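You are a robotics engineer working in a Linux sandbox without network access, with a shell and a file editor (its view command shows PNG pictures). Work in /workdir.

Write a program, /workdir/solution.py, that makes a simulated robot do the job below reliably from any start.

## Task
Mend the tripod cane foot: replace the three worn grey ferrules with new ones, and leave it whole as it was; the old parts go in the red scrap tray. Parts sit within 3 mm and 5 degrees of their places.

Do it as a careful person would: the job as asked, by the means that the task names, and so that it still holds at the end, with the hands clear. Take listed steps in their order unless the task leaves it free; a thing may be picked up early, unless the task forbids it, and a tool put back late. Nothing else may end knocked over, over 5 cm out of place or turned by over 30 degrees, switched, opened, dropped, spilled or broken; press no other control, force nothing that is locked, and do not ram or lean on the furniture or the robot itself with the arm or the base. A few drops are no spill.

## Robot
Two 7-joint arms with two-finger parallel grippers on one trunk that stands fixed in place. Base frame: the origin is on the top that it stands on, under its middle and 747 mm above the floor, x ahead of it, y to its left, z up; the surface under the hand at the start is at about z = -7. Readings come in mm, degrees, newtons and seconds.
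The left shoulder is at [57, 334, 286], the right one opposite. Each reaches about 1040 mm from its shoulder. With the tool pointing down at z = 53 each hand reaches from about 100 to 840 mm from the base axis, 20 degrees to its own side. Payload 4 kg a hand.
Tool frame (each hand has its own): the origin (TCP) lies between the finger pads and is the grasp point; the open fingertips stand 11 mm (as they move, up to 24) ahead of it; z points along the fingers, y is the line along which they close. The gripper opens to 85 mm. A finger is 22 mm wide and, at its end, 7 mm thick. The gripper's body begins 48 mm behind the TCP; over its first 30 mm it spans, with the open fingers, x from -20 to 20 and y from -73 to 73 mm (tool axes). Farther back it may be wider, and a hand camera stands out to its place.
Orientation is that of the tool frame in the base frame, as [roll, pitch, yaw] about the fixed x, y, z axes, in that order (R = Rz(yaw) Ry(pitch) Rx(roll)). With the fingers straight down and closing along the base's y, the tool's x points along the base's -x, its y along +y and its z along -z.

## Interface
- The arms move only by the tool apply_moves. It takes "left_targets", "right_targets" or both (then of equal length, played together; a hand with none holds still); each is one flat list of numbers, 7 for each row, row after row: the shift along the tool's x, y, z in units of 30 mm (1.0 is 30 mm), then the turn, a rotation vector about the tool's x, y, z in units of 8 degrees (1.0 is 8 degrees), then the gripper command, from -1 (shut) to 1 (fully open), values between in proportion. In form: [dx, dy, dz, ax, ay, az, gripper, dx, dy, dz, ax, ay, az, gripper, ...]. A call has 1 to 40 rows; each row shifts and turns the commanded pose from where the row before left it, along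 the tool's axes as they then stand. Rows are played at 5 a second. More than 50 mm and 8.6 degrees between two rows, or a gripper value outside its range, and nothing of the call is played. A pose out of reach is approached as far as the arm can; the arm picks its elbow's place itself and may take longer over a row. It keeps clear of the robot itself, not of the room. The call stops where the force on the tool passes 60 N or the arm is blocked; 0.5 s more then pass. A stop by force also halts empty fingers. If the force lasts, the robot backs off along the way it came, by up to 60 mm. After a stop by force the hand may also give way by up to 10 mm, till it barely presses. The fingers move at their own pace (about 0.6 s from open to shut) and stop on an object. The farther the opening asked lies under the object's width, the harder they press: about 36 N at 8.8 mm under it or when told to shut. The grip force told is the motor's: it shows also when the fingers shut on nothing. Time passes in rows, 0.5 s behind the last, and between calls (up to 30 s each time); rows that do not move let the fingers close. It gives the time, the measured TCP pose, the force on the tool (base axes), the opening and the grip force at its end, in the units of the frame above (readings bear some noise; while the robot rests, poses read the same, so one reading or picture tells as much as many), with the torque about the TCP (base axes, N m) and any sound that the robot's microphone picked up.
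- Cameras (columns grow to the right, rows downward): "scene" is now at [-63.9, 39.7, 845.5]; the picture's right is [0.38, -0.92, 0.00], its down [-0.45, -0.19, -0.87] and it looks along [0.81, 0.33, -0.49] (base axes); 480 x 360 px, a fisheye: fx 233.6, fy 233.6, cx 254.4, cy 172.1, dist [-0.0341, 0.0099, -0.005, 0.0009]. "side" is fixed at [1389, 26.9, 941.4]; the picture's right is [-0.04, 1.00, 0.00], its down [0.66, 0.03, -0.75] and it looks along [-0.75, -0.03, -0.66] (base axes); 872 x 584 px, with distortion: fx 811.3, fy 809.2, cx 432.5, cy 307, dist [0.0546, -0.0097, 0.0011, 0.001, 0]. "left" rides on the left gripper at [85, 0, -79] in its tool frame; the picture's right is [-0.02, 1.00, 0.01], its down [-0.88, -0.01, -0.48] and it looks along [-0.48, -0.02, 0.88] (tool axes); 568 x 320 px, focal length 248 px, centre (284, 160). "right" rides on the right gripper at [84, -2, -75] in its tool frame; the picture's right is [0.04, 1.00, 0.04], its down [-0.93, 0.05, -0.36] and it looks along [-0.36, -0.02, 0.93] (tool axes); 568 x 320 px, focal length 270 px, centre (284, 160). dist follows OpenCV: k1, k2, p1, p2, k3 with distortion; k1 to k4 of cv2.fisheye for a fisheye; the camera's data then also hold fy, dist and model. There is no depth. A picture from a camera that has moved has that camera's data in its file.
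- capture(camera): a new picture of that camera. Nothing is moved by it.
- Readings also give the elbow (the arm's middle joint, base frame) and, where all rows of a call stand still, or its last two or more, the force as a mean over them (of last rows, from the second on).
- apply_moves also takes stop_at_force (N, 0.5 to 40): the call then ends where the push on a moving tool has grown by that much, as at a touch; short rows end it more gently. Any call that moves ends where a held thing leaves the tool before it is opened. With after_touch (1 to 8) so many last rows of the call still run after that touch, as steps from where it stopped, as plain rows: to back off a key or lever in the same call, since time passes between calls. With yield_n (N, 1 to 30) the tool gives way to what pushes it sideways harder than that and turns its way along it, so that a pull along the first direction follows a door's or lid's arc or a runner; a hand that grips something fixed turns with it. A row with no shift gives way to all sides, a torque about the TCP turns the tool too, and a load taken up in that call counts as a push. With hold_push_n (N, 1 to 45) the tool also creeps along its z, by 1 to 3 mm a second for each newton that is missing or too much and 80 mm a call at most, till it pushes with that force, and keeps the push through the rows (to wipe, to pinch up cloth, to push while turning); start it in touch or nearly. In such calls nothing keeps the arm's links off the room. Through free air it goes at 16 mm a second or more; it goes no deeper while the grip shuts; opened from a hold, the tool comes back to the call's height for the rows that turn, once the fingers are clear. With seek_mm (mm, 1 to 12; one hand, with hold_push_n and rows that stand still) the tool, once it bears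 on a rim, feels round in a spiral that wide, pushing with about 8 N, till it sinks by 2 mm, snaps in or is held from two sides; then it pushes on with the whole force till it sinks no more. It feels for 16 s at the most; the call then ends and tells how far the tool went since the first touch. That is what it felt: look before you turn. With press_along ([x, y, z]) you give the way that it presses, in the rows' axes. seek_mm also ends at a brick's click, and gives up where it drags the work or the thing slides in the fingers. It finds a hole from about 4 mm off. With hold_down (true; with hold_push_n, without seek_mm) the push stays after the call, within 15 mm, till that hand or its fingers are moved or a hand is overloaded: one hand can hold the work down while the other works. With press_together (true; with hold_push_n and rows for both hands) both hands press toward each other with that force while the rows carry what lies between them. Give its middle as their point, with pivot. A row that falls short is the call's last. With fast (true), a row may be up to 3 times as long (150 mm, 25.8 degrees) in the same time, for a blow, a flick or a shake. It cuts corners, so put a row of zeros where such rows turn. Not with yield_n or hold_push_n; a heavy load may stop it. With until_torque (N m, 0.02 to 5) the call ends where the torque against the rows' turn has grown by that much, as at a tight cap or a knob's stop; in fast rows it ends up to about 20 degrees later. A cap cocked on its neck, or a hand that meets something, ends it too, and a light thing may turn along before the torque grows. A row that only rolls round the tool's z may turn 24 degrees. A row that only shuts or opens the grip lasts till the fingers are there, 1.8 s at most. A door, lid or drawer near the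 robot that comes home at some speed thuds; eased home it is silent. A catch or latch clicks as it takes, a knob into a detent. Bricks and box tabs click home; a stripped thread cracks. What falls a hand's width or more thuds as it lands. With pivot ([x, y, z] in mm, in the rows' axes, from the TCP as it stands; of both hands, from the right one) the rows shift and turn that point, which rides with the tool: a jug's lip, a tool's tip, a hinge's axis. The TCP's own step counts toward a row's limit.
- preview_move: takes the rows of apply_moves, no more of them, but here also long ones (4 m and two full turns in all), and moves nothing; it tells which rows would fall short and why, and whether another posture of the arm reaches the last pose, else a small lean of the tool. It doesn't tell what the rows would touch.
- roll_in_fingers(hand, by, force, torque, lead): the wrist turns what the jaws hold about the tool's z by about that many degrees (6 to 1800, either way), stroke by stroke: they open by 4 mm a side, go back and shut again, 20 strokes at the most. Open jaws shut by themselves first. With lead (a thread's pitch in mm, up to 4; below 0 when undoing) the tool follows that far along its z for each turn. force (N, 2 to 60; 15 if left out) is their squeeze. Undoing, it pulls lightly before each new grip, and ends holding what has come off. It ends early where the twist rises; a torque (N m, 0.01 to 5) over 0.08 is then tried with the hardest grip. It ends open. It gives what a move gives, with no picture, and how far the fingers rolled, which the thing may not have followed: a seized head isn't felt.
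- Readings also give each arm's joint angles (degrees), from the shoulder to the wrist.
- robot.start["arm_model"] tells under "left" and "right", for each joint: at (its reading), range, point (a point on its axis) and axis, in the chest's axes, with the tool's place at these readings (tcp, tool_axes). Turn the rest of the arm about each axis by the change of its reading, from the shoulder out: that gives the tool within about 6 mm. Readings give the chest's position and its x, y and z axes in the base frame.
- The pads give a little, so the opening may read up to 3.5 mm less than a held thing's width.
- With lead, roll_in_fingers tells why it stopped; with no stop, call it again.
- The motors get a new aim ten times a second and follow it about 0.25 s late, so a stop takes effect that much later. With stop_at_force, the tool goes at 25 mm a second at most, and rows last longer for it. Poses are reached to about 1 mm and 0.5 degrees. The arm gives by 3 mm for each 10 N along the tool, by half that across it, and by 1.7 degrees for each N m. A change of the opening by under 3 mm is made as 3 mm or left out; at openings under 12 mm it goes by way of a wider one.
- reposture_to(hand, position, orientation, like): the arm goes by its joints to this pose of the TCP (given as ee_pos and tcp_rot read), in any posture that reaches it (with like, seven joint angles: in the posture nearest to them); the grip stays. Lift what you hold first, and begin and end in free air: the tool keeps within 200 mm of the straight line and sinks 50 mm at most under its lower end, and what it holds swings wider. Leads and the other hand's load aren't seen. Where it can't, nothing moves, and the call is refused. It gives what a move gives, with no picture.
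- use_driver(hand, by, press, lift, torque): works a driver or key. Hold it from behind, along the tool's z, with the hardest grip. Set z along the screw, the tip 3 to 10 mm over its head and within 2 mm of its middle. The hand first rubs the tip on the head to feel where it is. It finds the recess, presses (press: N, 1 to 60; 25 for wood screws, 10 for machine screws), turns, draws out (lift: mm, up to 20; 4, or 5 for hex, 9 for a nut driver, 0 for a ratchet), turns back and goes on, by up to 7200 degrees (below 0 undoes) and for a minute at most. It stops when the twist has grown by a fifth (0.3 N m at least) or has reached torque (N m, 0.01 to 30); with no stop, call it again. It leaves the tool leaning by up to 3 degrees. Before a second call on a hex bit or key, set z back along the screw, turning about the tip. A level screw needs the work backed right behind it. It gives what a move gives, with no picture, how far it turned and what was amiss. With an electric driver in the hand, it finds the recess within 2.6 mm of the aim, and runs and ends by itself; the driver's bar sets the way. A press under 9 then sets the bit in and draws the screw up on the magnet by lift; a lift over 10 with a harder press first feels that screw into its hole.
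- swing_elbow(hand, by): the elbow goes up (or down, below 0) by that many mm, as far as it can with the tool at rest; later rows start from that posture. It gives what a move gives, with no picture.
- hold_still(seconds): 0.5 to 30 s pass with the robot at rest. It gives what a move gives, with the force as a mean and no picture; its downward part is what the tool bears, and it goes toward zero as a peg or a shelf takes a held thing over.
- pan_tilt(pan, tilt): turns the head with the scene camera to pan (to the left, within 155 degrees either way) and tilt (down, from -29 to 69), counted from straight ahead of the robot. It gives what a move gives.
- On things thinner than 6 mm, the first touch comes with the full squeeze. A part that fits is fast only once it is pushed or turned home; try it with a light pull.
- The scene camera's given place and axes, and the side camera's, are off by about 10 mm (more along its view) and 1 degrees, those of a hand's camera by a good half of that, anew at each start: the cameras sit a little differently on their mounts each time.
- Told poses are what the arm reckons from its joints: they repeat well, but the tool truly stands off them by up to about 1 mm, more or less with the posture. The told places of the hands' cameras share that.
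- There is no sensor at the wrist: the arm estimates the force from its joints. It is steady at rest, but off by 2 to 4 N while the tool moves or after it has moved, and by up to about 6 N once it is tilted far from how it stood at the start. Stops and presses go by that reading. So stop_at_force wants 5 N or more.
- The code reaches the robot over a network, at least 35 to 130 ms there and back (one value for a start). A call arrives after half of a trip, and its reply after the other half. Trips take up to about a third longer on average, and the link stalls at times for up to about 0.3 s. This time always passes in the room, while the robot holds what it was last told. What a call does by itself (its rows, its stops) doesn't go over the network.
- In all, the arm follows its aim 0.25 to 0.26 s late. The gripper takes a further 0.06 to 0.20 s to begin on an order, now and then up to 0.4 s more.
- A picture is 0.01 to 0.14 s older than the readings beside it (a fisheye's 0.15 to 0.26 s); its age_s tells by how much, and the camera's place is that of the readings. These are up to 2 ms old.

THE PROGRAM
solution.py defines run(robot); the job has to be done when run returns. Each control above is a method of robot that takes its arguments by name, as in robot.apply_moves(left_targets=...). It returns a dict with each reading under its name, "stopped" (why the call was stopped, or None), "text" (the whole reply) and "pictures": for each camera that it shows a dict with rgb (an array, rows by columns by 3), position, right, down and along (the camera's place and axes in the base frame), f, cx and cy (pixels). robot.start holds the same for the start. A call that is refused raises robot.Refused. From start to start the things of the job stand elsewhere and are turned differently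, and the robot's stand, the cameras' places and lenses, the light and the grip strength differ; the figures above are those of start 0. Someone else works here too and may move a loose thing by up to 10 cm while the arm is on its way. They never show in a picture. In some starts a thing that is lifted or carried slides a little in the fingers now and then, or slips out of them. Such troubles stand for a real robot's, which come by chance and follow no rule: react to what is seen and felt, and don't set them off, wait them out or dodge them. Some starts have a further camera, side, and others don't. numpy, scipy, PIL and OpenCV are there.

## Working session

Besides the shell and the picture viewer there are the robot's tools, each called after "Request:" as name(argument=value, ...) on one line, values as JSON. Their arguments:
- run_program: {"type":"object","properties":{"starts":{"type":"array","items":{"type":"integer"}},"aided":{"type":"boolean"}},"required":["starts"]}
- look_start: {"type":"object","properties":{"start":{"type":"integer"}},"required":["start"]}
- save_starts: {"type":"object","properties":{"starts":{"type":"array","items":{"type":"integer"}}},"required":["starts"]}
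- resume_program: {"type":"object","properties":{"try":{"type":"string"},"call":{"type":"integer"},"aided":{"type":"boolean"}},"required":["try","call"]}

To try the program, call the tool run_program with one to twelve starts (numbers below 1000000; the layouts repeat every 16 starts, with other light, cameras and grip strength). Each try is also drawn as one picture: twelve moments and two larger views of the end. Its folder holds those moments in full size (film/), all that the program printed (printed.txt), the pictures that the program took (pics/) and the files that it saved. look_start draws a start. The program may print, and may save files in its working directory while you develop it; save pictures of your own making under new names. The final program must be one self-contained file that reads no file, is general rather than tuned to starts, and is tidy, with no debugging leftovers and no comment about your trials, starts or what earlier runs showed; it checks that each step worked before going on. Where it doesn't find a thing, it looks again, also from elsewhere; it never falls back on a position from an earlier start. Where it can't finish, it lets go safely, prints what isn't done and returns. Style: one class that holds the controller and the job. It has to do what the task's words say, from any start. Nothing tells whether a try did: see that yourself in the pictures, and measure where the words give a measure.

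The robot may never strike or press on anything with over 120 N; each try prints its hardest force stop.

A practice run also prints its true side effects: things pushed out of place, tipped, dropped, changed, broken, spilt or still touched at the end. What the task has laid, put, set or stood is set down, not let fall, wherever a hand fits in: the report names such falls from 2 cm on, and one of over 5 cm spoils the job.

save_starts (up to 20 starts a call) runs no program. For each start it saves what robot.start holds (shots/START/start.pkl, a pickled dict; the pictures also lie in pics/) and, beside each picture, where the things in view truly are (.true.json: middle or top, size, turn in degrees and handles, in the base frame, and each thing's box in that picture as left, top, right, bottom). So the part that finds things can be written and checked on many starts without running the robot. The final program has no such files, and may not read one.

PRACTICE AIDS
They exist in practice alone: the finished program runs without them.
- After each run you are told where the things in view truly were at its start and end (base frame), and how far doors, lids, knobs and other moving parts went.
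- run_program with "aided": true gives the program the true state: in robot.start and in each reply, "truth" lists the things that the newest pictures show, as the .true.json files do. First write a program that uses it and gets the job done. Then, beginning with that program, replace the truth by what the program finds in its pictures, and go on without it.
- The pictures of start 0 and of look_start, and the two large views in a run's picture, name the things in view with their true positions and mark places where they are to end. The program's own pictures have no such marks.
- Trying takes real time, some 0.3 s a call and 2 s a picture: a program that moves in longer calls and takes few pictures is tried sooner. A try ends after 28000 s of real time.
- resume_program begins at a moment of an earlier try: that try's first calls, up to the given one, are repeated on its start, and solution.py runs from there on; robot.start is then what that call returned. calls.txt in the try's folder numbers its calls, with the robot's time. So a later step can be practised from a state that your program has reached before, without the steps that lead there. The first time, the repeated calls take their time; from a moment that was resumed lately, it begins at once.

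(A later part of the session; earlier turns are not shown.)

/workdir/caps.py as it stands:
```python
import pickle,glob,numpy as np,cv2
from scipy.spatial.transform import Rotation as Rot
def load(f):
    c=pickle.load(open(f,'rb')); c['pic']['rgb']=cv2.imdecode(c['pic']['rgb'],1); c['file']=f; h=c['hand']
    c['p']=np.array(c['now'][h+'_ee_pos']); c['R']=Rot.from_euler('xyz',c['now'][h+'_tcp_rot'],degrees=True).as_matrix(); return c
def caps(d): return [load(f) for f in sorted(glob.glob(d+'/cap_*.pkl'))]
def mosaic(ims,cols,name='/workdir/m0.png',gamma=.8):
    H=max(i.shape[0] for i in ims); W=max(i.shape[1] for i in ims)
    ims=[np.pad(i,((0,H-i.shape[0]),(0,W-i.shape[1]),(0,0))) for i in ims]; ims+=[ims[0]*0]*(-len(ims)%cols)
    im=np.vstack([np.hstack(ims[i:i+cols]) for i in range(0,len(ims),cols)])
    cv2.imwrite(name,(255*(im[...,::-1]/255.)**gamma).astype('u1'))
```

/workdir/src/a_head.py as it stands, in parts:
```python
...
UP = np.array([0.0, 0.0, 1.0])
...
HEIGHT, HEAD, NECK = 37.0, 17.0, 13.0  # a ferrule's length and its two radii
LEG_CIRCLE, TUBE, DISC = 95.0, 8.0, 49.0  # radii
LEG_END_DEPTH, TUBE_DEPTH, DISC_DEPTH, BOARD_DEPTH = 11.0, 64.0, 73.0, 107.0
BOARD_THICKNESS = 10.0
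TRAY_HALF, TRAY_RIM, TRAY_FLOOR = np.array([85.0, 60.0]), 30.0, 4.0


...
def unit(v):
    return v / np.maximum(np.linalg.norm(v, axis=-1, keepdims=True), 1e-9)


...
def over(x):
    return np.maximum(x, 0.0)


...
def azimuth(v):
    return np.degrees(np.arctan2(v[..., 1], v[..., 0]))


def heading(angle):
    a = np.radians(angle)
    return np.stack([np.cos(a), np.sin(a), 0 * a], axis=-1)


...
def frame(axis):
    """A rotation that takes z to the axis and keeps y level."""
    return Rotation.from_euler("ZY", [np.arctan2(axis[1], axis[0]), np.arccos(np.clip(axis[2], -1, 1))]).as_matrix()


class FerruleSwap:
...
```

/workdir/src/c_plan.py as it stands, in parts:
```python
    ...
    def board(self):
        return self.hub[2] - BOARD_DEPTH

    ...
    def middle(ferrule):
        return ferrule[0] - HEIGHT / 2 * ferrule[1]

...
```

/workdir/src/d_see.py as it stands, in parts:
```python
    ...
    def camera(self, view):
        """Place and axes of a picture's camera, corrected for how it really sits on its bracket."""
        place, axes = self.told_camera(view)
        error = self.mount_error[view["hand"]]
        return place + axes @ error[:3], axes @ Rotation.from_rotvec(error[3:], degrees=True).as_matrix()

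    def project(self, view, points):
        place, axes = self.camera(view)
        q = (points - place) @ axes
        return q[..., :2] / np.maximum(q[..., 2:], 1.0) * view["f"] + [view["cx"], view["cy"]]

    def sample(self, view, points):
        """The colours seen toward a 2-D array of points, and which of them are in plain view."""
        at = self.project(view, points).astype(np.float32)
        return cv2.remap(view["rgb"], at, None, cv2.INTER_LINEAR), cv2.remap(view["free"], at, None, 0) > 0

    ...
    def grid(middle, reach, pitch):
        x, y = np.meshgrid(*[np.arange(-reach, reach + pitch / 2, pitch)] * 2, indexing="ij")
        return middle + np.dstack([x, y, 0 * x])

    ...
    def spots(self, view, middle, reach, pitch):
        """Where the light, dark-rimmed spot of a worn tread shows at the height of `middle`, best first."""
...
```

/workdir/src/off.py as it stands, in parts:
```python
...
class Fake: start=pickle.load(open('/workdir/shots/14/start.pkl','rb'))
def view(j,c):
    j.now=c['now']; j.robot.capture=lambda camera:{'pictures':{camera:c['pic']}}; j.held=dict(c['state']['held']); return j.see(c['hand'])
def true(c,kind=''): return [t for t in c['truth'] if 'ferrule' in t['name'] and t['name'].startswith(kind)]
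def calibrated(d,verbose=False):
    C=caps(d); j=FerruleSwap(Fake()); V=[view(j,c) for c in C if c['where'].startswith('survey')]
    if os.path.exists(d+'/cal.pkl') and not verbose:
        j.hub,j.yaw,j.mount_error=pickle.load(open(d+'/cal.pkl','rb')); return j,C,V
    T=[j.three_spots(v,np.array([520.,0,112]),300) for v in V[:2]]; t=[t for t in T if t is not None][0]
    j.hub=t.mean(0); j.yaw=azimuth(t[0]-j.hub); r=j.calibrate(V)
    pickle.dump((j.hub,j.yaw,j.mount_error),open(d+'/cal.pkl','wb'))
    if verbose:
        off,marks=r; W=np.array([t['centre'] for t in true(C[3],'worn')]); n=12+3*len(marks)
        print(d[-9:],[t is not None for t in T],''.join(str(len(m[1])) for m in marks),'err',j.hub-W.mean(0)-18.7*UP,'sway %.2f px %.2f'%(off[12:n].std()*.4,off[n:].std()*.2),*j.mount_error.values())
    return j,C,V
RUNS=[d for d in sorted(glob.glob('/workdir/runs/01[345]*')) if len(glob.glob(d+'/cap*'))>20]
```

```bash
cd /workdir/src; cat > /tmp/a.py <<'E'
from off import *
C=caps(RUNS[0]); j=FerruleSwap(Fake()); V=[view(j,c) for c in C if c['where'].startswith('survey')]
ims=[]
for v in V[:6]:
    im=v['rgb'].copy(); im[v['free']==0]=im[v['free']==0]*.5+[60,0,0]; ims.append(im.astype('u1'))
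mosaic(ims,2)
for v in V[:2]:
    print(j.spots(v,np.array([520.,0,112]),300,1.0))
print([t['centre'] for t in true(C[1],'worn')])
E
PYTHONPATH=. python3 /tmp/a.py
```

```text
Traceback (most recent call last):
  File "/tmp/a.py", line 1, in <module>
    from off import *
  File "/workdir/src/off.py", line 3, in <module>
    exec(''.join(open('/workdir/src/'+f).read() for f in('a_head.py','b_ctrl.py','c_plan.py','d_see.py')))
    ~~~~^^^^^^^^^^^^^^^^^^^^^^^^^^^^^^^^^^^^^^^^^^^^^^^^^^^^^^^^^^^^^^^^^^^^^^^^^^^^^^^^^^^^^^^^^^^^^^^^^^
  File "<string>", line 8, in <module>
ModuleNotFoundError: No module named 'cv2'
```

View /workdir/m0.png

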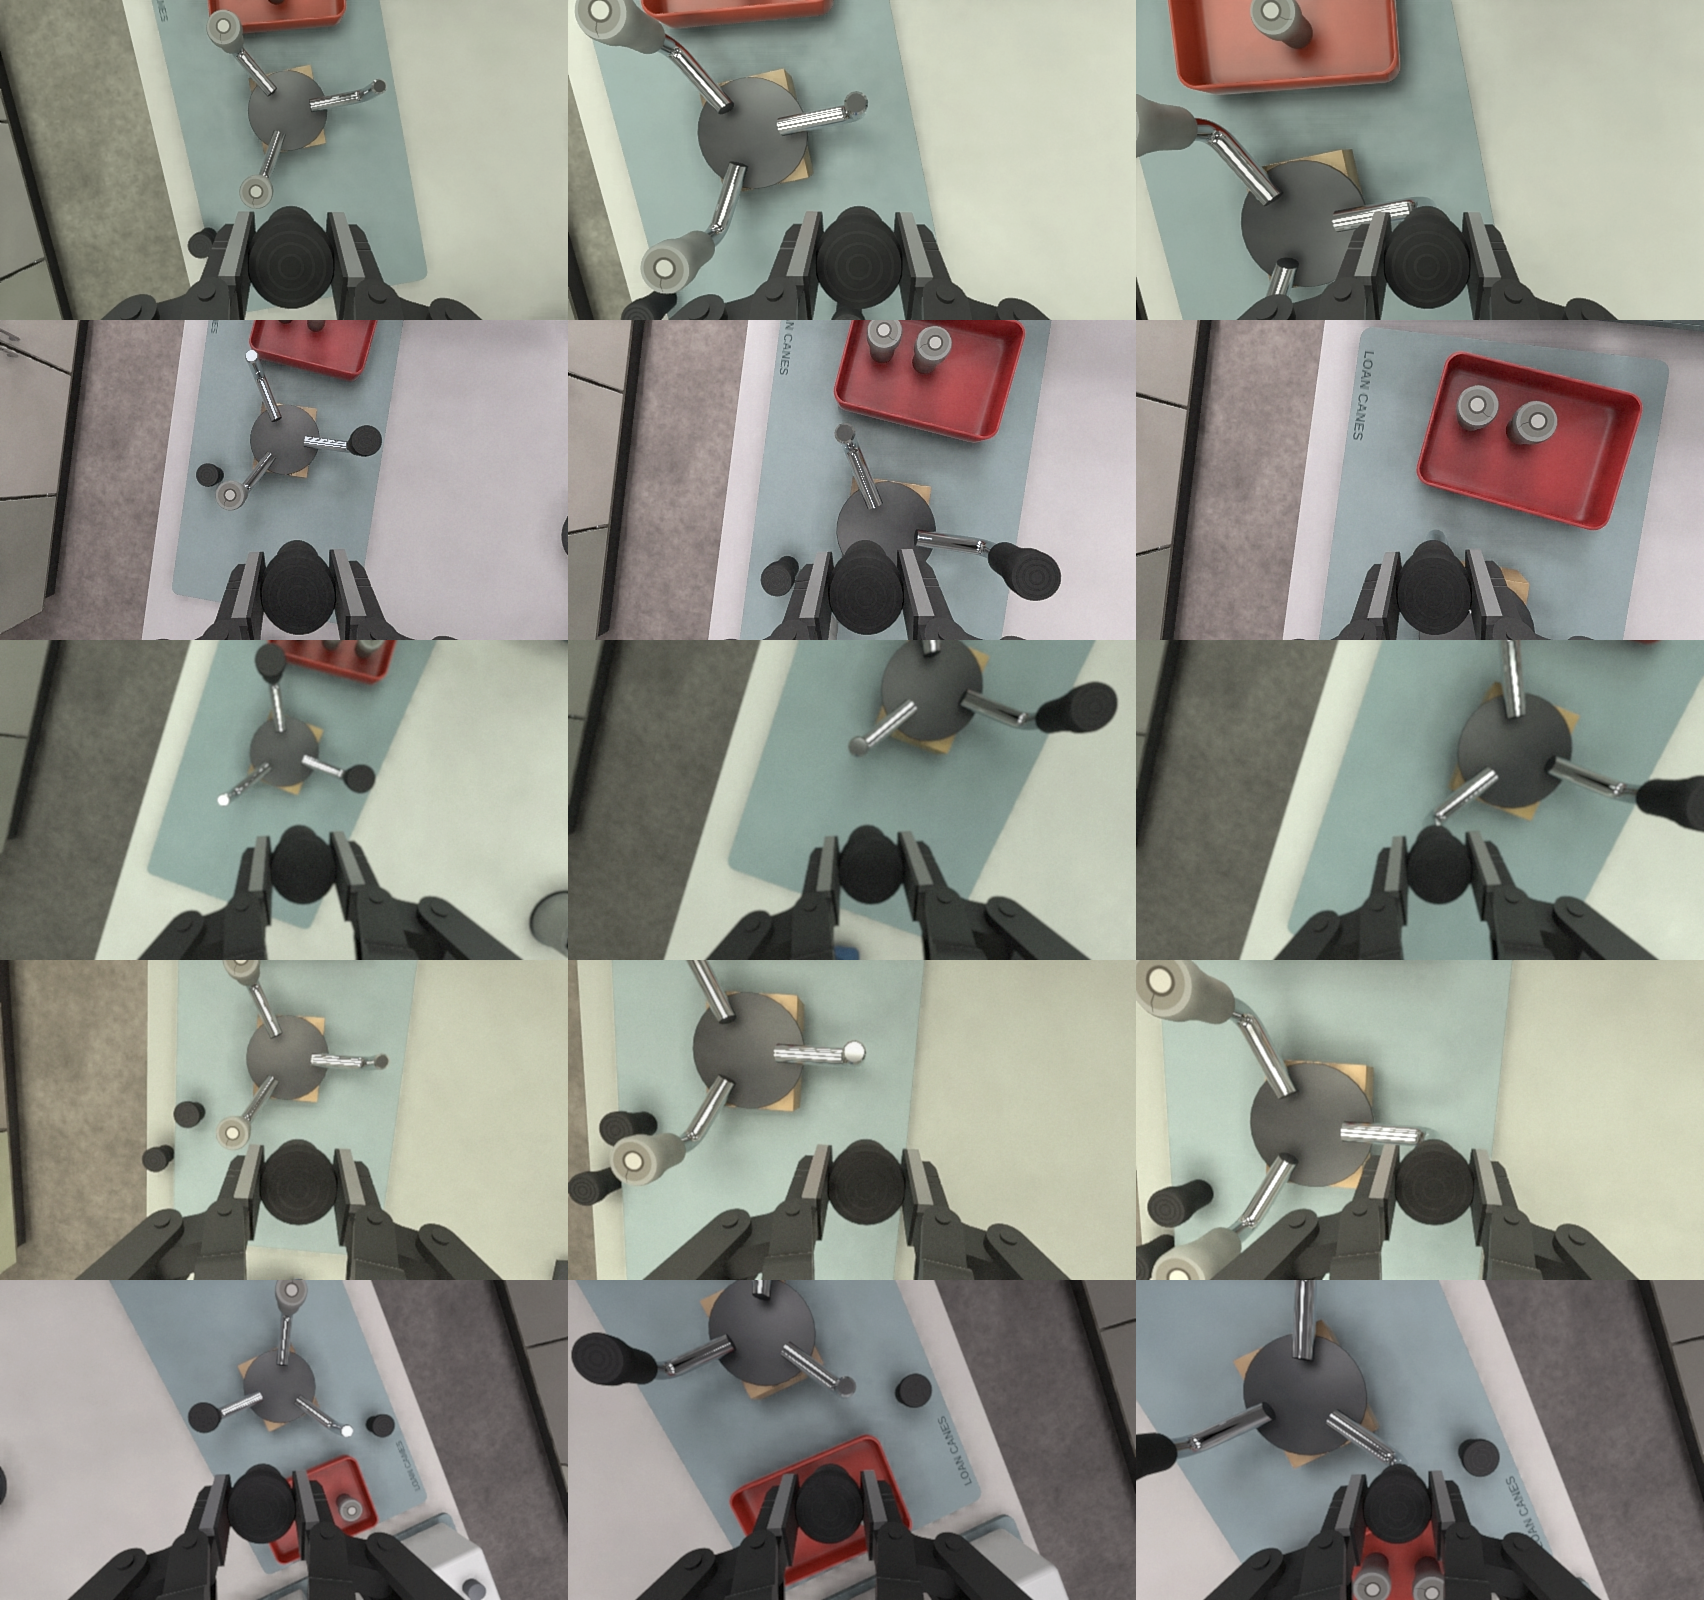

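```bash
cd /workdir/src; cp /tmp/a.py t1.py; python3 t1.py
```

```text
[array([453.45, -47.22, 112.  ])]
[array([458.34, -47.06, 112.  ]), array([ 588.25, -139.6 ,  112.  ]), array([ 731.06, -233.66,  112.  ])]
[[586.0, -142.0, 92.0], [601.0, 22.0, 92.0], [452.0, -47.0, 92.0]]
```

View /workdir/m0.png

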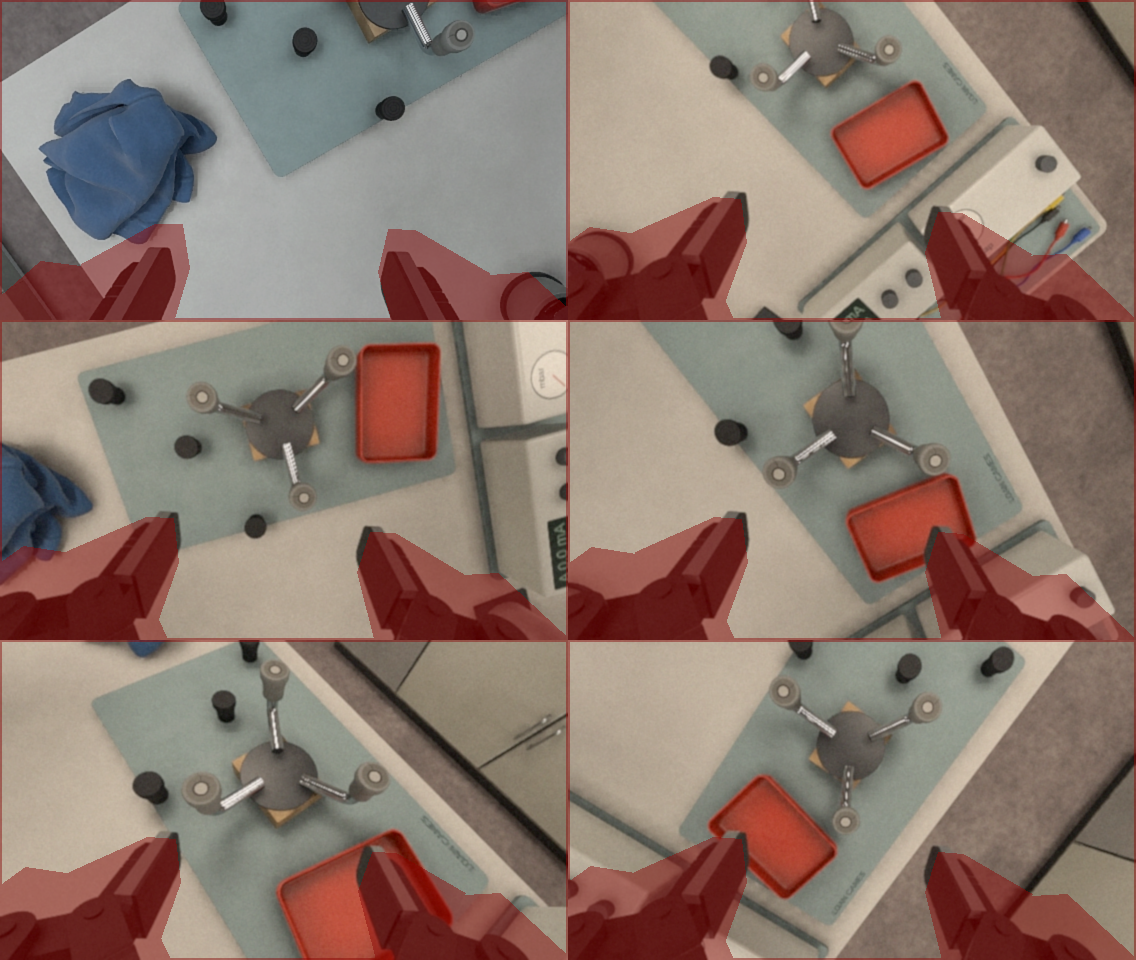

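```bash
cd /workdir/src; sed -i 's/for v in V\[:2\]\]; t=/for v in V]; t=/; s/\[t is not None for t in T\]/"".join("-+"[t is not None] for t in T)/' off.py; cat > t1.py <<'E'
from off import *
for d in RUNS:
    t=time.time(); calibrated(d,True)
E
time python3 t1.py
```

```text
3_start14 --+-+++-++-- 2323332332 err [ 0.11 -0.87  1.12] sway 0.34 px 0.05 [ 3.25 -3.43  1.73 -0.21 -0.26  0.46] [  0.34   4.94 -10.31  -0.56   0.02  -0.34]
4_start10 ----+++-++-- 223332332 err [ 0.2  -1.34 -0.44] sway 0.17 px 0.06 [ 2.63 -2.94  6.55 -0.17 -0.29 -0.06] [ 4.47  9.45  5.71  0.08 -0.42 -0.34]
4_start12 --+-+++-++-+ 2323332333 err [-0.11 -1.34  0.25] sway 0.26 px 0.05 [-6.29  4.14 -0.73 -0.11  0.42  0.2 ] [ 6.94  0.73  1.86 -0.74  0.15 -0.28]
14_start4 -++-+++-++-- 2332333233 err [ 0.24 -1.18 -0.91] sway 0.17 px 0.07 [-2.89  0.76  3.53  0.05  0.05  0.12] [  5.29   3.28 -10.03   0.1   -0.1   -0.53]
14_start5 ----+++-++-- 222333233 err [ 0.85 -0.73  0.54] sway 0.15 px 0.04 [ 7.63  1.91 -4.82 -0.09  0.26  0.08] [-2.39  1.28  1.82  0.49 -0.27  0.5 ]
14_start9 --+-+++-++-+ 2323332333 err [-1.15 -1.24  0.08] sway 0.21 px 0.06 [ 2.06  3.92 -2.5   0.22 -0.5  -0.13] [0.67 4.81 1.73 0.17 0.4  0.11]
start1600 --+-+++-++-- 323332332 err [-0.65 -1.15  0.25] sway 0.20 px 0.06 [ -0.25   2.3  -13.49  -0.68  -0.02  -0.01] [-3.66 -1.98  7.05 -0.71  0.01 -0.44]
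start1602 --+-+++-++-- 22323333332 err [-0.25 -0.72  0.4 ] sway 0.19 px 0.06 [ 7.07 -0.2   1.55  0.03 -0.32 -0.31] [ 1.01  0.19  0.42 -0.08 -0.3   0.12]
start1603 --+-+++-++-- 2323332332 err [ 0.11 -0.89  0.45] sway 0.19 px 0.06 [-0.12  4.93 -3.46 -0.06 -0.34 -0.28] [ 3.3   0.53 -0.75  0.04  0.5   0.14]
start1606 --+-+++-++-- 2323332332 err [-0.16 -1.28 -0.19] sway 0.16 px 0.05 [-2.23  2.28 -1.67  0.29 -0.18  0.13] [ 5.35  1.78 -5.77 -0.12 -0.25 -0.18]
start1608 --+-+++-++-- 22323332332 err [ 0.06 -0.78 -0.08] sway 0.16 px 0.04 [ -2.7    4.75 -12.24  -0.37   0.23   0.86] [  2.12   5.23 -18.01  -0.54   0.37  -0.28]
start1611 --+-++++++-+ 2323333333 err [-0.32 -1.1  -0.23] sway 0.14 px 0.04 [ 5.56 -2.52 -2.41  0.43 -0.64 -0.1 ] [ -1.68   5.14 -20.04  -0.68   0.12  -0.37]
start1612 --+-+++-++-+ 2323332333 err [-0.07 -1.51 -0.09] sway 0.29 px 0.06 [-1.6  -3.3  -5.95  0.17  0.33 -0.02] [-1.44  0.41 -3.31  0.36  0.58 -0.11]
start1613 --+-+++-++-+ 22323332333 err [-1.1  -1.06 -0.46] sway 0.19 px 0.05 [ 4.89  5.79  1.    0.12 -0.44 -0.37] [ 1.89  3.43 -9.12 -0.19 -0.03  0.21]
real	0m12.937s
user	0m17.506s
sys	0m0.759s
```

```bash
cd /workdir/src; cat > t1.py <<'E'
from off import *
ims=[]
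for d in RUNS:
    j,C,V=calibrated(d)
    for c in C:
        v=view(j,c); eye=j.camera(v)[0]
        for t in true(c):
            m=np.array(t['centre']); r=unit(m-eye); dist=np.linalg.norm(m-eye)
            if r[2]>-0.68 and dist<230 and t['tilt']<3:
                B=frame(r); g=j.grid(0,30,0.25)
                col,free=j.sample(v,m+g@B.T)
                if free.all(): ims.append((dist*(1-r[2]),t['name'][0],col.astype('u1'),r[2],dist))
ims.sort(key=lambda x:x[0])
sel=[i for i in ims if i[1]=='n'][:12]+[i for i in ims if i[1]=='w'][:6]
print([(round(i[3],2),int(i[4])) for i in sel])
mosaic([i[2] for i in sel],6,gamma=.6)
E
time python3 t1.py
```

```text
[]Traceback (most recent call last):
  File "/workdir/src/t1.py", line 16, in <module>
    mosaic([i[2] for i in sel],6,gamma=.6)
    ~~~~~~^^^^^^^^^^^^^^^^^^^^^^^^^^^^^^^^
  File "/workdir/caps.py", line 8, in mosaic
    H=max(i.shape[0] for i in ims); W=max(i.shape[1] for i in ims)
ValueError: max() iterable argument is empty

real	0m4.478s
user	0m4.559s
sys	0m0.100s
```

View /workdir/m0.png

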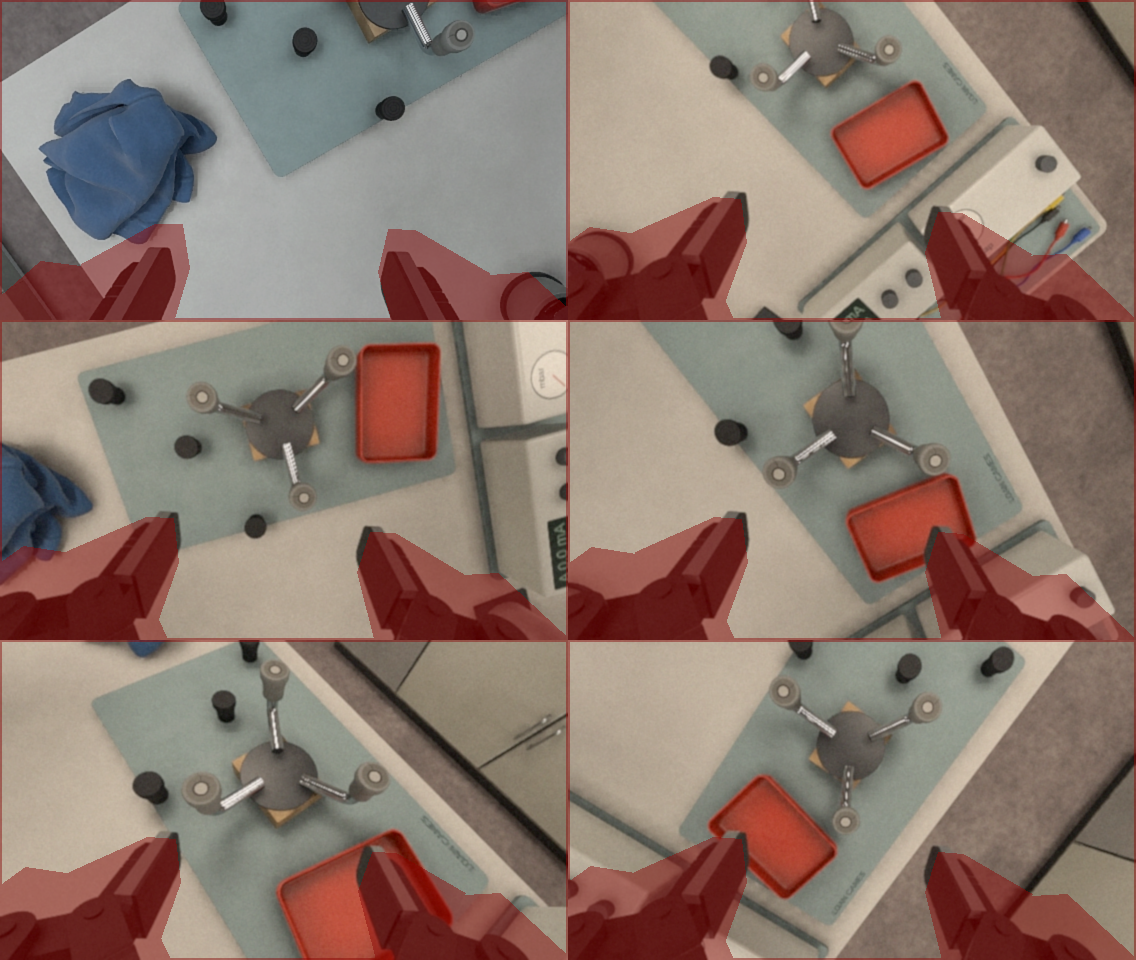

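```bash
cd /workdir/src; sed -i 's/r\[2\]>-0.68 and dist<230/r[2]>-0.78 and dist<300/; s/if free.all()/if free.mean()>.9/' t1.py; python3 t1.py
```

```text
[(np.float64(-0.76), 160), (np.float64(-0.68), 175), (np.float64(-0.58), 209), (np.float64(-0.77), 204), (np.float64(-0.66), 221), (np.float64(-0.74), 218), (np.float64(-0.65), 233), (np.float64(-0.68), 229), (np.float64(-0.66), 232), (np.float64(-0.72), 225), (np.float64(-0.72), 226), (np.float64(-0.68), 234), (np.float64(-0.7), 137), (np.float64(-0.67), 143), (np.float64(-0.71), 142), (np.float64(-0.69), 147), (np.float64(-0.67), 149), (np.float64(-0.67), 149)]
```

View /workdir/m0.png

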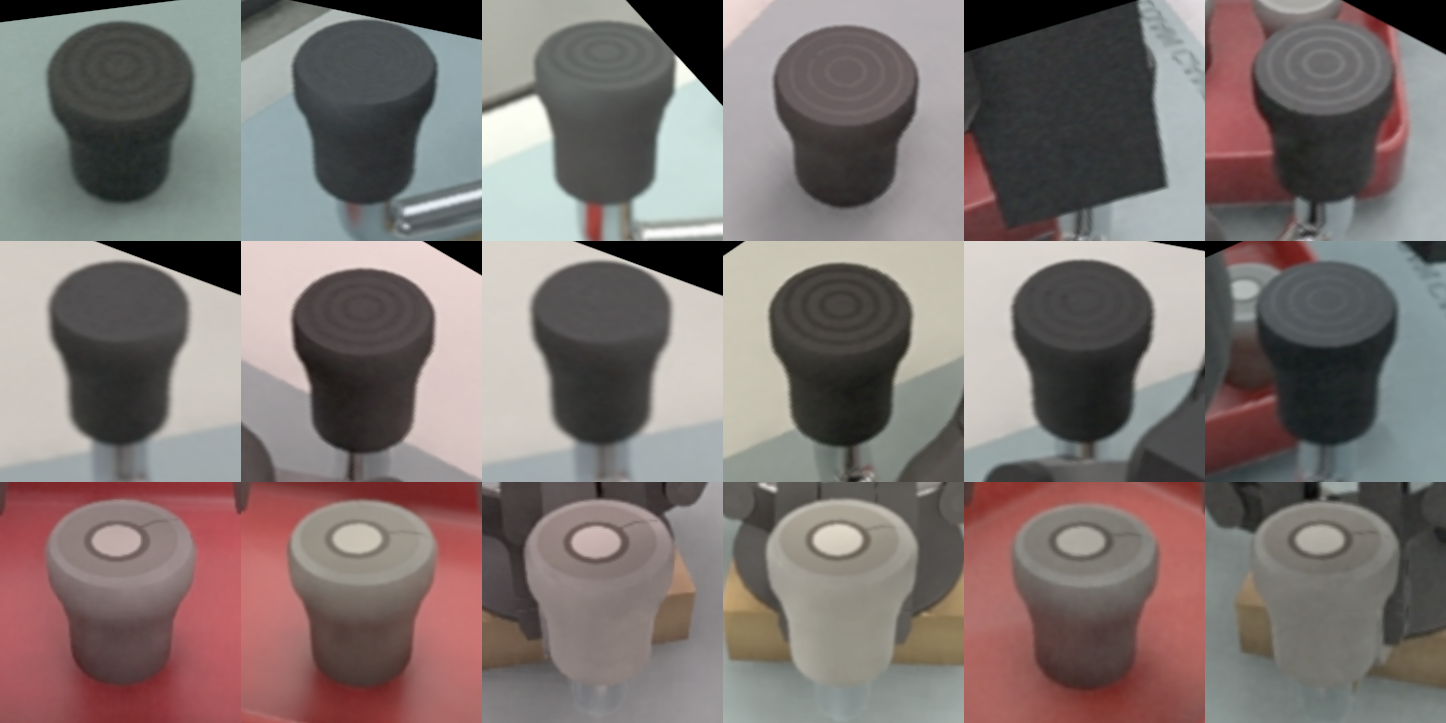

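```bash
cd /workdir/src; python3 - <<'E'
s=open('a_head.py').read()
s=s.replace('''BOARD_THICKNESS = 10.0
''','''BOARD_THICKNESS = 10.0
PROFILE = ((0, 15.5), (2, 17), (5, 17), (9, 17), (12, 16), (15, 15), (18, 14), (21, 13.3), (25, 13.1), (29, 13), (33, 12.9), (36, 12.7), (37, 12))
''')
open('a_head.py','w').write(s)
s=open('d_see.py').read()
s+='''    def outline(self, view, pose, profile):
        """Points on the outline of a round thing as a picture shows it, and the directions leading out of it."""
        depth, radius = np.array(profile, float).T[:, :, None, None]
        skin = pose[0] + (radius * heading(np.arange(0, 360, 3)) - depth * UP).reshape(-1, 3) @ frame(pose[1]).T
        rays = unit(skin - self.camera(view)[0])
        flat = rays @ frame(unit(rays.mean(axis=0)))
        sector = azimuth(flat) // 7.5
        order = np.lexsort((flat[:, 2], sector))
        outermost = order[np.unique(sector[order], return_index=True)[1]]
        rays = rays[outermost]
        return skin[outermost], unit(np.cross(np.roll(rays, -2, axis=0) - np.roll(rays, 2, axis=0), rays))

    def edges(self, view, points, normals, reach, dark):
        """How far out from each outline point the picture's edge lies, its contrast, and whether it is in view."""
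        pixel = np.linalg.norm(points[0] - view["position"]) / view["f"]
        steps = np.arange(-reach - 2 * pixel, reach + 2.1 * pixel, pixel / 4)
        colours, free = self.sample(view, points[:, None] + steps[:, None] * normals[:, None])
        rise = ndimage.gaussian_filter1d(colours, 3, axis=1, order=1) * 12
        rise = rise.mean(axis=2) if dark else np.linalg.norm(rise, axis=2) / 3 ** 0.5
        inside = np.roll(colours.mean(axis=2), 7, axis=1) + 15
        peak = (rise == ndimage.maximum_filter1d(rise, 5, axis=1)) & (abs(steps) <= reach)
        contrast = peak * rise / (inside if dark else colours.mean(axis=2) / 2 + 8)
        at = np.argmax(np.tanh(contrast / 0.3) * (1 - 0.4 * abs(steps) / reach), axis=1)
        return steps[at], contrast[np.arange(len(at)), at], free[np.arange(len(at)), at]

    def fit(self, views, pose, kind, slack=(10, 10, 0, 0, 0, 0), reach=8.0):
        """Move a pose, by about its slack along and about x, y and z, until its outline lies on edges.

        Returns it with the share of its visible outline that then does."""
        profile = [(0, TUBE)] if kind == "bare" else PROFILE
        (tread, axis), slack, change = pose, np.array(slack, float), np.zeros(6)
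        for reach in np.geomspace(reach, 1.5, 5):
            rows, offs, weights = [], [], []
            for view in views:
                points, normals = self.outline(view, pose, profile)
                off, contrast, free = self.edges(view, points, normals, reach, kind == "new")
                rows.append(np.c_[normals, np.radians(np.cross(points - self.middle(pose), normals))][free] * slack)
                offs.append(off[free])
                weights.append(np.clip(contrast[free] / 0.12 - 0.6, 0, 1))
            rows, offs, weights = map(np.concatenate, (rows, offs, weights))
            step = np.zeros(6)
            for _ in range(4):
                trust = weights / (1 + ((offs - rows @ step) * 4 / reach) ** 2) / (reach / 2) ** 2
                step = np.linalg.solve(rows.T * trust @ rows + np.eye(6), rows.T @ (trust * offs) - change)
            change += step
            turned = Rotation.from_rotvec(change[3:] * slack[3:], degrees=True).apply(axis)
            pose = tread + change[:3] * slack[:3] + HEIGHT / 2 * (turned - axis), turned
        return pose, weights @ (abs(offs - rows @ step) < 1.0) / max(len(offs), 20)

'''
open('d_see.py','w').write(s)
E
cat > t1.py <<'E'
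from off import *
D={'new':[],'worn':[]}; E={'new':[],'worn':[]}
rng=np.random.default_rng(0); t0=time.time(); n=0
for d in RUNS:
    j,C,V=calibrated(d)
    for c in C:
        v=view(j,c); eye=j.camera(v)[0]
        for t in true(c):
            m=np.array(t['centre']); r=unit(m-eye); dist=np.linalg.norm(m-eye); k='new' if t['name'][0]=='n' else 'worn'
            if r[2]>-0.85 and dist<260 and t['tilt']<2:
                pts,nr=j.outline(v,(m+18.6*UP,UP),PROFILE)
                if not j.sample(v,pts[None]+3*nr)[1].all(): continue
                P,s=j.fit([v],(m+18.6*UP,UP),k,(10,10,.05,0,0,0)); n+=1
                E[k].append(np.r_[P[0]-m-18.6*UP,s])
                if s>.7:
                    pts,nr=j.outline(v,P,PROFILE); off,con,free=j.edges(v,pts,nr,2,k=='new')
                    D[k]+=[(round(P[0][2]-p[2]),o,abs(q[2])) for p,o,cc,q in zip(pts,off,con,nr) if cc>.2]
print((time.time()-t0)/n)
for k in D:
    a=np.array(D[k]); e=np.array(E[k]); print(k,len(e),np.median(e,0),e.std(0),np.percentile(e[:,3],[5,25]))
    for z in np.unique(a[:,0]):
        b=a[a[:,0]==z]; print(z,len(b),'%.2f %.2f'%(np.median(b[:,1]),b[:,1].std()))
E
python3 t1.py
```

```text
0.038510401352592136
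new 47 [-0.3   0.09  0.    1.  ] [0.68 0.62 0.   0.19] [0.42 0.93]
0.0 346 0.45 0.25
2.0 352 0.13 0.26
5.0 76 0.00 0.18
9.0 242 -0.17 0.15
12.0 73 -0.29 0.16
15.0 53 -0.08 0.24
18.0 4 0.19 0.05
25.0 54 0.19 0.20
29.0 95 0.33 0.16
33.0 92 0.45 0.18
36.0 401 0.41 0.19
37.0 115 0.23 0.15
worn 68 [-0.31 -0.33  0.    0.88] [0.98 1.33 0.   0.14] [0.5  0.81]
0.0 509 0.02 0.70
2.0 514 0.33 0.76
5.0 89 0.19 0.45
9.0 356 -0.18 0.33
12.0 100 -0.30 0.34
15.0 76 0.02 0.42
18.0 10 0.30 0.20
25.0 72 0.42 0.32
29.0 133 0.48 0.39
33.0 111 0.55 0.47
36.0 560 0.21 0.44
37.0 112 0.03 0.55
```

```bash
cd /workdir/src; python3 - <<'E'
import re
s=open('a_head.py').read()
s=re.sub(r'PROFILE = .*\n','''PROFILE = ((0, 16), (1.5, 17), (5, 17), (8.5, 16.9), (12, 15.8), (15, 14.9), (18, 14.1), (21, 13.5), (25, 13.3),
           (29, 13.3), (33, 13.2), (36, 13.1), (37, 12.3))  # a ferrule's radius at each depth
''',s)
open('a_head.py','w').write(s)
E
python3 t1.py | head -16
cat > t2.py <<'E'
from off import *
rng=np.random.default_rng(0); ims=[]
def draw(j,v,P,prof,text):
    pts,nr=j.outline(v,P,prof); px=j.project(v,pts); c=px.mean(0); s=90/np.ptp(px,axis=0).max()*1.3
    im=cv2.warpAffine(v['rgb'],np.array([[s,0,90-s*c[0]],[0,s,90-s*c[1]]]),(180,180)).astype('u1'); fr=j.sample(v,pts[None])[1][0]
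    for p,f in zip((px-c)*s+90,fr): cv2.circle(im,tuple(np.round(p).astype(int)),1,(0,255,0) if f else (255,0,0),-1)
    cv2.putText(im,text,(2,12),0,.4,(255,255,0)); return im
for d in RUNS:
    j,C,V=calibrated(d); o=[]
    for c in C:
        if c['where'].endswith('in_hand/see') or c['where']=='slide_on/see':
            v=view(j,c); h=c['hand']; p,R=j.pose(h); ax=c['state']['held'][h][1]; nom=(p+R@(8*UP+6*ax),R@ax)
            P,s=j.fit([v],nom,'new',(2,2,2,2,2,2),5)
            T=min([np.array(t['centre'])+18.6*UP for t in true(c,'new')],key=lambda t:np.linalg.norm(t-nom[0]))
            o.append(np.r_[R.T@(j.middle(P)-j.middle(nom)),R.T@(T-nom[0]),s,np.degrees(np.arccos(P[1]@nom[1]))])
            if len(o) in(2,7): ims.append(draw(j,v,P,PROFILE,'%s %.2f'%(d[-4:],s)))
    o=np.array(o); print(d[-6:],np.median(o,0),o.std(0)[:3],o[:,6].min().round(2))
mosaic(ims,7,gamma=.6)
E
python3 t2.py
```

```text
0.03998241593352461
new 46 [-0.28 -0.07  0.    1.  ] [0.71 0.6  0.   0.19] [0.41 0.98]
0.0 404 0.07 0.19
2.0 303 -0.06 0.22
5.0 83 -0.00 0.16
8.0 218 -0.01 0.13
12.0 54 -0.07 0.14
15.0 55 -0.09 0.14
18.0 13 0.03 0.29
25.0 59 -0.00 0.16
29.0 106 0.05 0.18
33.0 59 0.15 0.16
36.0 513 0.04 0.19
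37.0 39 0.03 0.13
worn 67 [-0.13 -0.26  0.    0.92] [0.9  1.33 0.   0.15] [0.54 0.83]
0.0 576 0.33 0.61
tart14 [-2.45  0.09 -2.16  0.19  0.22 -4.61  0.77  0.47] [0.36 0.37 0.48] 0.62
tart10 [-1.31 -0.13 -1.96  0.64 -0.1  -4.36  0.79  0.48] [0.39 0.24 0.87] 0.65
tart12 [-2.09  0.25 -3.07 -0.42  0.5  -4.62  1.    1.25] [0.35 0.23 0.54] 1.0
start4 [-2.14  0.1  -2.68 -0.92  0.16 -4.23  1.    0.82] [0.79 0.31 0.44] 0.85
start5 [-3.   -0.59 -1.88 -0.53  0.4  -5.13  0.85  0.39] [0.25 0.43 0.13] 0.64
start9 [-2.14  0.16 -3.69 -0.66 -0.08 -4.39  1.    1.3 ] [0.63 0.42 0.59] 0.8
rt1600 [-1.15  0.42  0.72 -0.11 -0.49 -0.03  1.    0.43] [0.06 0.21 0.21] 0.94
rt1602 [-0.64  0.1   0.38  0.18  0.16  0.24  1.    0.49] [0.82 0.26 0.36] 0.96
rt1603 [-0.74 -0.28  0.05  0.03 -0.07 -0.27  1.    0.53] [0.68 0.24 0.85] 0.9
rt1606 [-0.85  0.3   1.36 -0.11 -0.    0.82  0.97  0.46] [0.14 0.43 0.21] 0.74
rt1608 [-0.42  0.24  0.45 -0.02 -0.21  0.46  1.    0.52] [0.25 0.19 0.32] 0.87
rt1611 [-0.01 -0.15  0.88  0.48 -0.21  0.71  1.    0.84] [0.45 0.32 0.26] 0.94
rt1612 [-0.74  0.14  0.82 -0.32 -0.31  0.97  1.    0.45] [0.77 0.62 0.99] 0.65
rt1613 [-0.98 -0.48  0.99  0.27  0.59  0.16  1.    0.77] [0.21 0.28 0.38] 0.93
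```

View /workdir/m0.png

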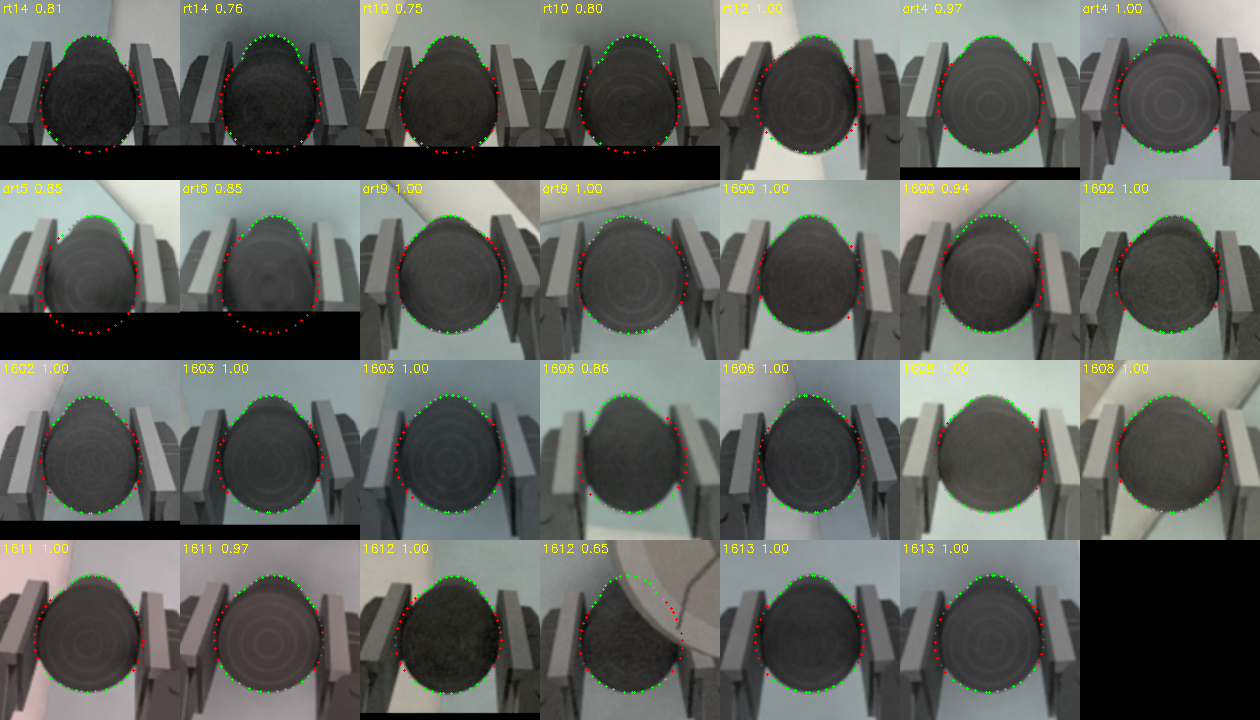

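```bash
cd /workdir/src; cat >> d_see.py <<'E'
    def blobs(self, views, kind, middle, reach):
        """Places at the height of `middle` where something of a ferrule's size stands out, best first."""
        ground = self.grid(middle, reach + 40, 2.0)
        total, count = np.zeros((2, *ground.shape[:2]))
        core = cv2.getStructuringElement(cv2.MORPH_ELLIPSE, (9, 9))
        for view in views:
            colours, free = self.sample(view, ground)
            if free.any():
                colours[~free] = np.median(colours[free], axis=0)
                change = np.log((colours + 10) / (cv2.medianBlur(colours.astype(np.uint8), 45) + 10.0))
                lighter = change.mean(axis=2)
                odd = -lighter if kind == "new" else (2 * abs(lighter) + 12 * change.std(axis=2)) * (lighter > -0.7)
                total += free * cv2.GaussianBlur(cv2.erode(np.tanh(over(odd)), core), (0, 0), 2)
                count += free
        score = total / np.maximum(count, min(2, len(views))) * (np.linalg.norm(ground - middle, axis=2) <= reach)
        peaks = (score == ndimage.maximum_filter(score, 13)) & (score > 0.2)
        return ground[peaks][np.argsort(-score[peaks])]

    def shade(self, views, ferrule):
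        """How light a ferrule is beside the rest of the pictures."""
        shades = []
        for view in views:
            colours, free = self.sample(view, self.grid(ferrule[0] - 12 * ferrule[1], 8, 2))
            if free.any():
                shades.append(np.median(colours[free]) / np.percentile(view["rgb"][::4, ::4], 75))
        return np.median(shades) if shades else np.nan

    def find_tray(self, view, slack=9.0):
        """Take the tray's place from a picture. Returns whether it shows the tray whole."""
        ground = self.grid(self.hub + (TRAY_RIM - BOARD_DEPTH) * UP, 420, 2.0)
        colours, free = self.sample(view, ground)
        colours /= np.percentile(view["rgb"][::4, ::4], 75, axis=(0, 1))
        red = free & (colours[..., 0] > 1.45 * colours[..., 1:].mean(axis=2) + 0.03)
        patches, n = ndimage.label(ndimage.binary_dilation(ndimage.binary_opening(red), iterations=9))
        for patch in range(1, n + 1):
            middle, size, angle = cv2.minAreaRect(ground[red & (patches == patch)][:, :2].astype(np.float32))
            self.dbg = sorted(size)[::-1]
            if np.abs(sorted(size)[::-1] - 2 * TRAY_HALF).max() < slack:
                self.tray = np.r_[middle, self.board() + TRAY_FLOOR], angle + 90 * (size[0] < size[1])
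                return True
        return False

E
cat > t1.py <<'E'
from off import *
S={'n':[],'w':[]}
for d in RUNS:
    j,C,V=calibrated(d); t0=time.time()
    N={tuple(t['centre']) for c in C[:12] for t in true(c,'new')}; N=np.array(list(N))
    B=j.blobs(V,'new',j.hub+(25-BOARD_DEPTH)*UP,400); o=[]
    for b in B[:7]:
        P,s=j.fit(V,(b+7*UP,UP),'new',(10,10,6,0,0,0),10); e=min(P[0]-18.6*UP-N,key=np.linalg.norm)
        o.append('%.2f'%s+(' (%.1f %.1f %.1f)'%tuple(e) if np.linalg.norm(e)<15 else ' x'))
    print(d[-5:],len(B),*o,'%.1fs'%(time.time()-t0)); o=[]
    for c in C:
        v=view(j,c)
        if c['where'].startswith('discard/look'):
            t=[t for t in c['truth'] if t['name']=='scrap'][0]; ok=j.find_tray(v)
            o+=[ok,np.round(j.dbg)]+([np.round(j.tray[0]-t['top']),round((j.tray[1]-t['yaw'])%180-90)] if ok else [])
        for t in true(c): S[t['name'][0]].append(j.shade([v],(np.array(t['centre'])+18.6*UP,UP)))
    print('    ',*o)
for k in S: print(k,np.nanpercentile(S[k],[0,1,3,10,50,90,97,99,100]))
E
python3 t1.py
```

```text
art14 15 0.96 (0.7 0.9 0.3) 0.91 (0.7 0.2 0.2) 0.94 (0.4 0.8 -0.2) 0.06 x 0.15 x 0.08 x 0.05 x 0.7s
     True [170. 120.] [0. 0. 1.] 0 True [170. 121.] [ 0. -0.  1.] 1 True [170. 121.] [0. 1. 1.] 0
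art10 13 0.93 (0.1 -0.3 -1.4) 0.97 (0.4 -0.2 -1.1) 0.90 (0.2 -0.7 -1.0) 0.05 x 0.14 x 0.15 x 0.10 x 0.6s
     True [170. 120.] [ 0. -1.  0.] 0 True [170. 120.] [ 0. -1.  0.] 0 True [169. 121.] [ 0. -0.  0.] 0
art12 8 0.89 (-0.3 0.3 -0.7) 0.92 (0.6 0.0 -0.3) 0.84 (0.0 0.4 -0.7) 0.24 x 0.17 x 0.13 x 0.10 x 0.6s
     True [169. 120.] [-1. -1.  1.] 0
tart4 15 0.99 (0.1 0.1 -1.4) 0.99 (1.0 0.5 -1.7) 0.95 (0.2 0.6 -1.4) 0.15 x 0.10 x 0.07 x 0.10 x 0.6s
     True [170. 120.] [-0.  0. -0.] 0 True [169. 120.] [ 0. -0. -0.] 0 True [169. 120.] [-0.  1. -0.] 1
tart5 7 0.96 (0.5 -0.0 -0.3) 0.98 (0.4 0.5 -0.2) 0.97 (0.6 0.8 -0.4) 0.06 x 0.13 x 0.27 x 0.15 x 0.6s
     True [170. 120.] [-0. -0.  0.] 0 True [170. 120.] [-0.  0.  0.] 1 True [169. 121.] [0. 1. 0.] 0
tart9 12 0.90 (0.2 0.4 -0.9) 0.90 (-0.4 -0.2 -0.9) 0.76 (-0.4 -0.8 -0.8) 0.10 x 0.20 x 0.07 x 0.10 x 0.6s
     True [170. 121.] [-1.  0. -0.] 0 True [170. 120.] [-1. -0. -0.] 0 True [170. 121.] [-0.  0. -0.] 0
t1600 11 1.00 (-0.8 0.2 -0.2) 0.93 (-0.6 0.2 -0.1) 0.94 (-0.4 -0.5 -0.2) 0.17 x 0.19 x 0.09 x 0.06 x 0.6s
     True [169. 120.] [-1. -0. -0.] 0 True [169. 120.] [-1. -1. -0.] 0
t1602 7 0.94 (0.1 0.4 0.4) 0.99 (0.1 0.4 0.4) 0.89 (0.0 0.6 -0.1) 0.25 x 0.10 x 0.25 x 0.08 x 0.7s
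     True [169. 121.] [-0.  1.  0.] 0 True [170. 120.] [-0.  0.  0.] 0 True [169. 121.] [-0.  1.  0.] 0
t1603 8 0.99 (-0.4 -0.0 -0.8) 0.98 (0.7 -0.0 -0.4) 0.95 (0.0 0.7 -0.1) 0.12 x 0.17 x 0.19 x 0.19 x 0.6s
     True [170. 120.] [-1. -1.  0.] 0 True [170. 120.] [-1. -1.  0.] -1 True [169. 121.] [-0.  1.  0.] 0
t1606 7 0.82 (-0.0 0.7 -1.2) 0.96 (-0.2 0.0 -1.5) 0.83 (1.1 -0.1 -1.3) 0.27 x 0.09 x 0.20 x 0.09 x 0.7s
     True [170. 120.] [ 0. -1.  1.] 0 True [170. 120.] [-0.  0.  1.] 0 True [169. 121.] [-1.  0.  1.] 0
t1608 11 1.00 (-0.2 0.6 -0.7) 0.92 (0.5 0.4 -0.5) 0.94 (0.4 -0.0 -0.8) 0.14 x 0.06 x 0.07 x 0.17 x 0.7s
     True [168. 118.] [-1.  1.  1.] 0 True [168. 120.] [-1. -0.  1.] 0 True [168. 118.] [-1.  1.  1.] 0
t1611 10 1.00 (-0.3 -0.1 -0.7) 0.95 (-0.1 0.2 -0.8) 0.96 (0.4 0.4 -0.8) 0.17 x 0.26 x 0.06 x 0.10 x 0.7s
     True [169. 120.] [0. 1. 0.] 0 True [170. 120.] [-1. -1.  0.] 0 True [169. 120.] [-0.  0.  0.] 0
t1612 7 0.92 (0.2 0.0 -0.8) 0.86 (0.3 0.0 -0.9) 0.85 (0.6 -0.6 -0.9) 0.19 x 0.06 x 0.07 x 0.09 x 0.7s
     True [170. 120.] [-0. -1.  1.] 0 True [170. 120.] [-1. -1.  1.] 0 True [169. 120.] [-0.  0.  1.] 0
t1613 12 0.98 (-1.0 0.2 -1.2) 0.94 (-0.1 -0.4 -1.4) 0.94 (-0.3 -0.4 -0.9) 0.23 x 0.19 x 0.06 x 0.24 x 0.7s
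     True [169. 120.] [-1. -1.  0.] 0 True [170. 120.] [-1. -0.  0.] 0 True [169. 120.] [-0.  0.  0.] 0
n [0.05 0.09 0.12 0.15 0.24 0.32 0.4  0.63 0.86]
w [0.06 0.16 0.22 0.52 0.69 0.82 0.87 0.93 1.05]
```

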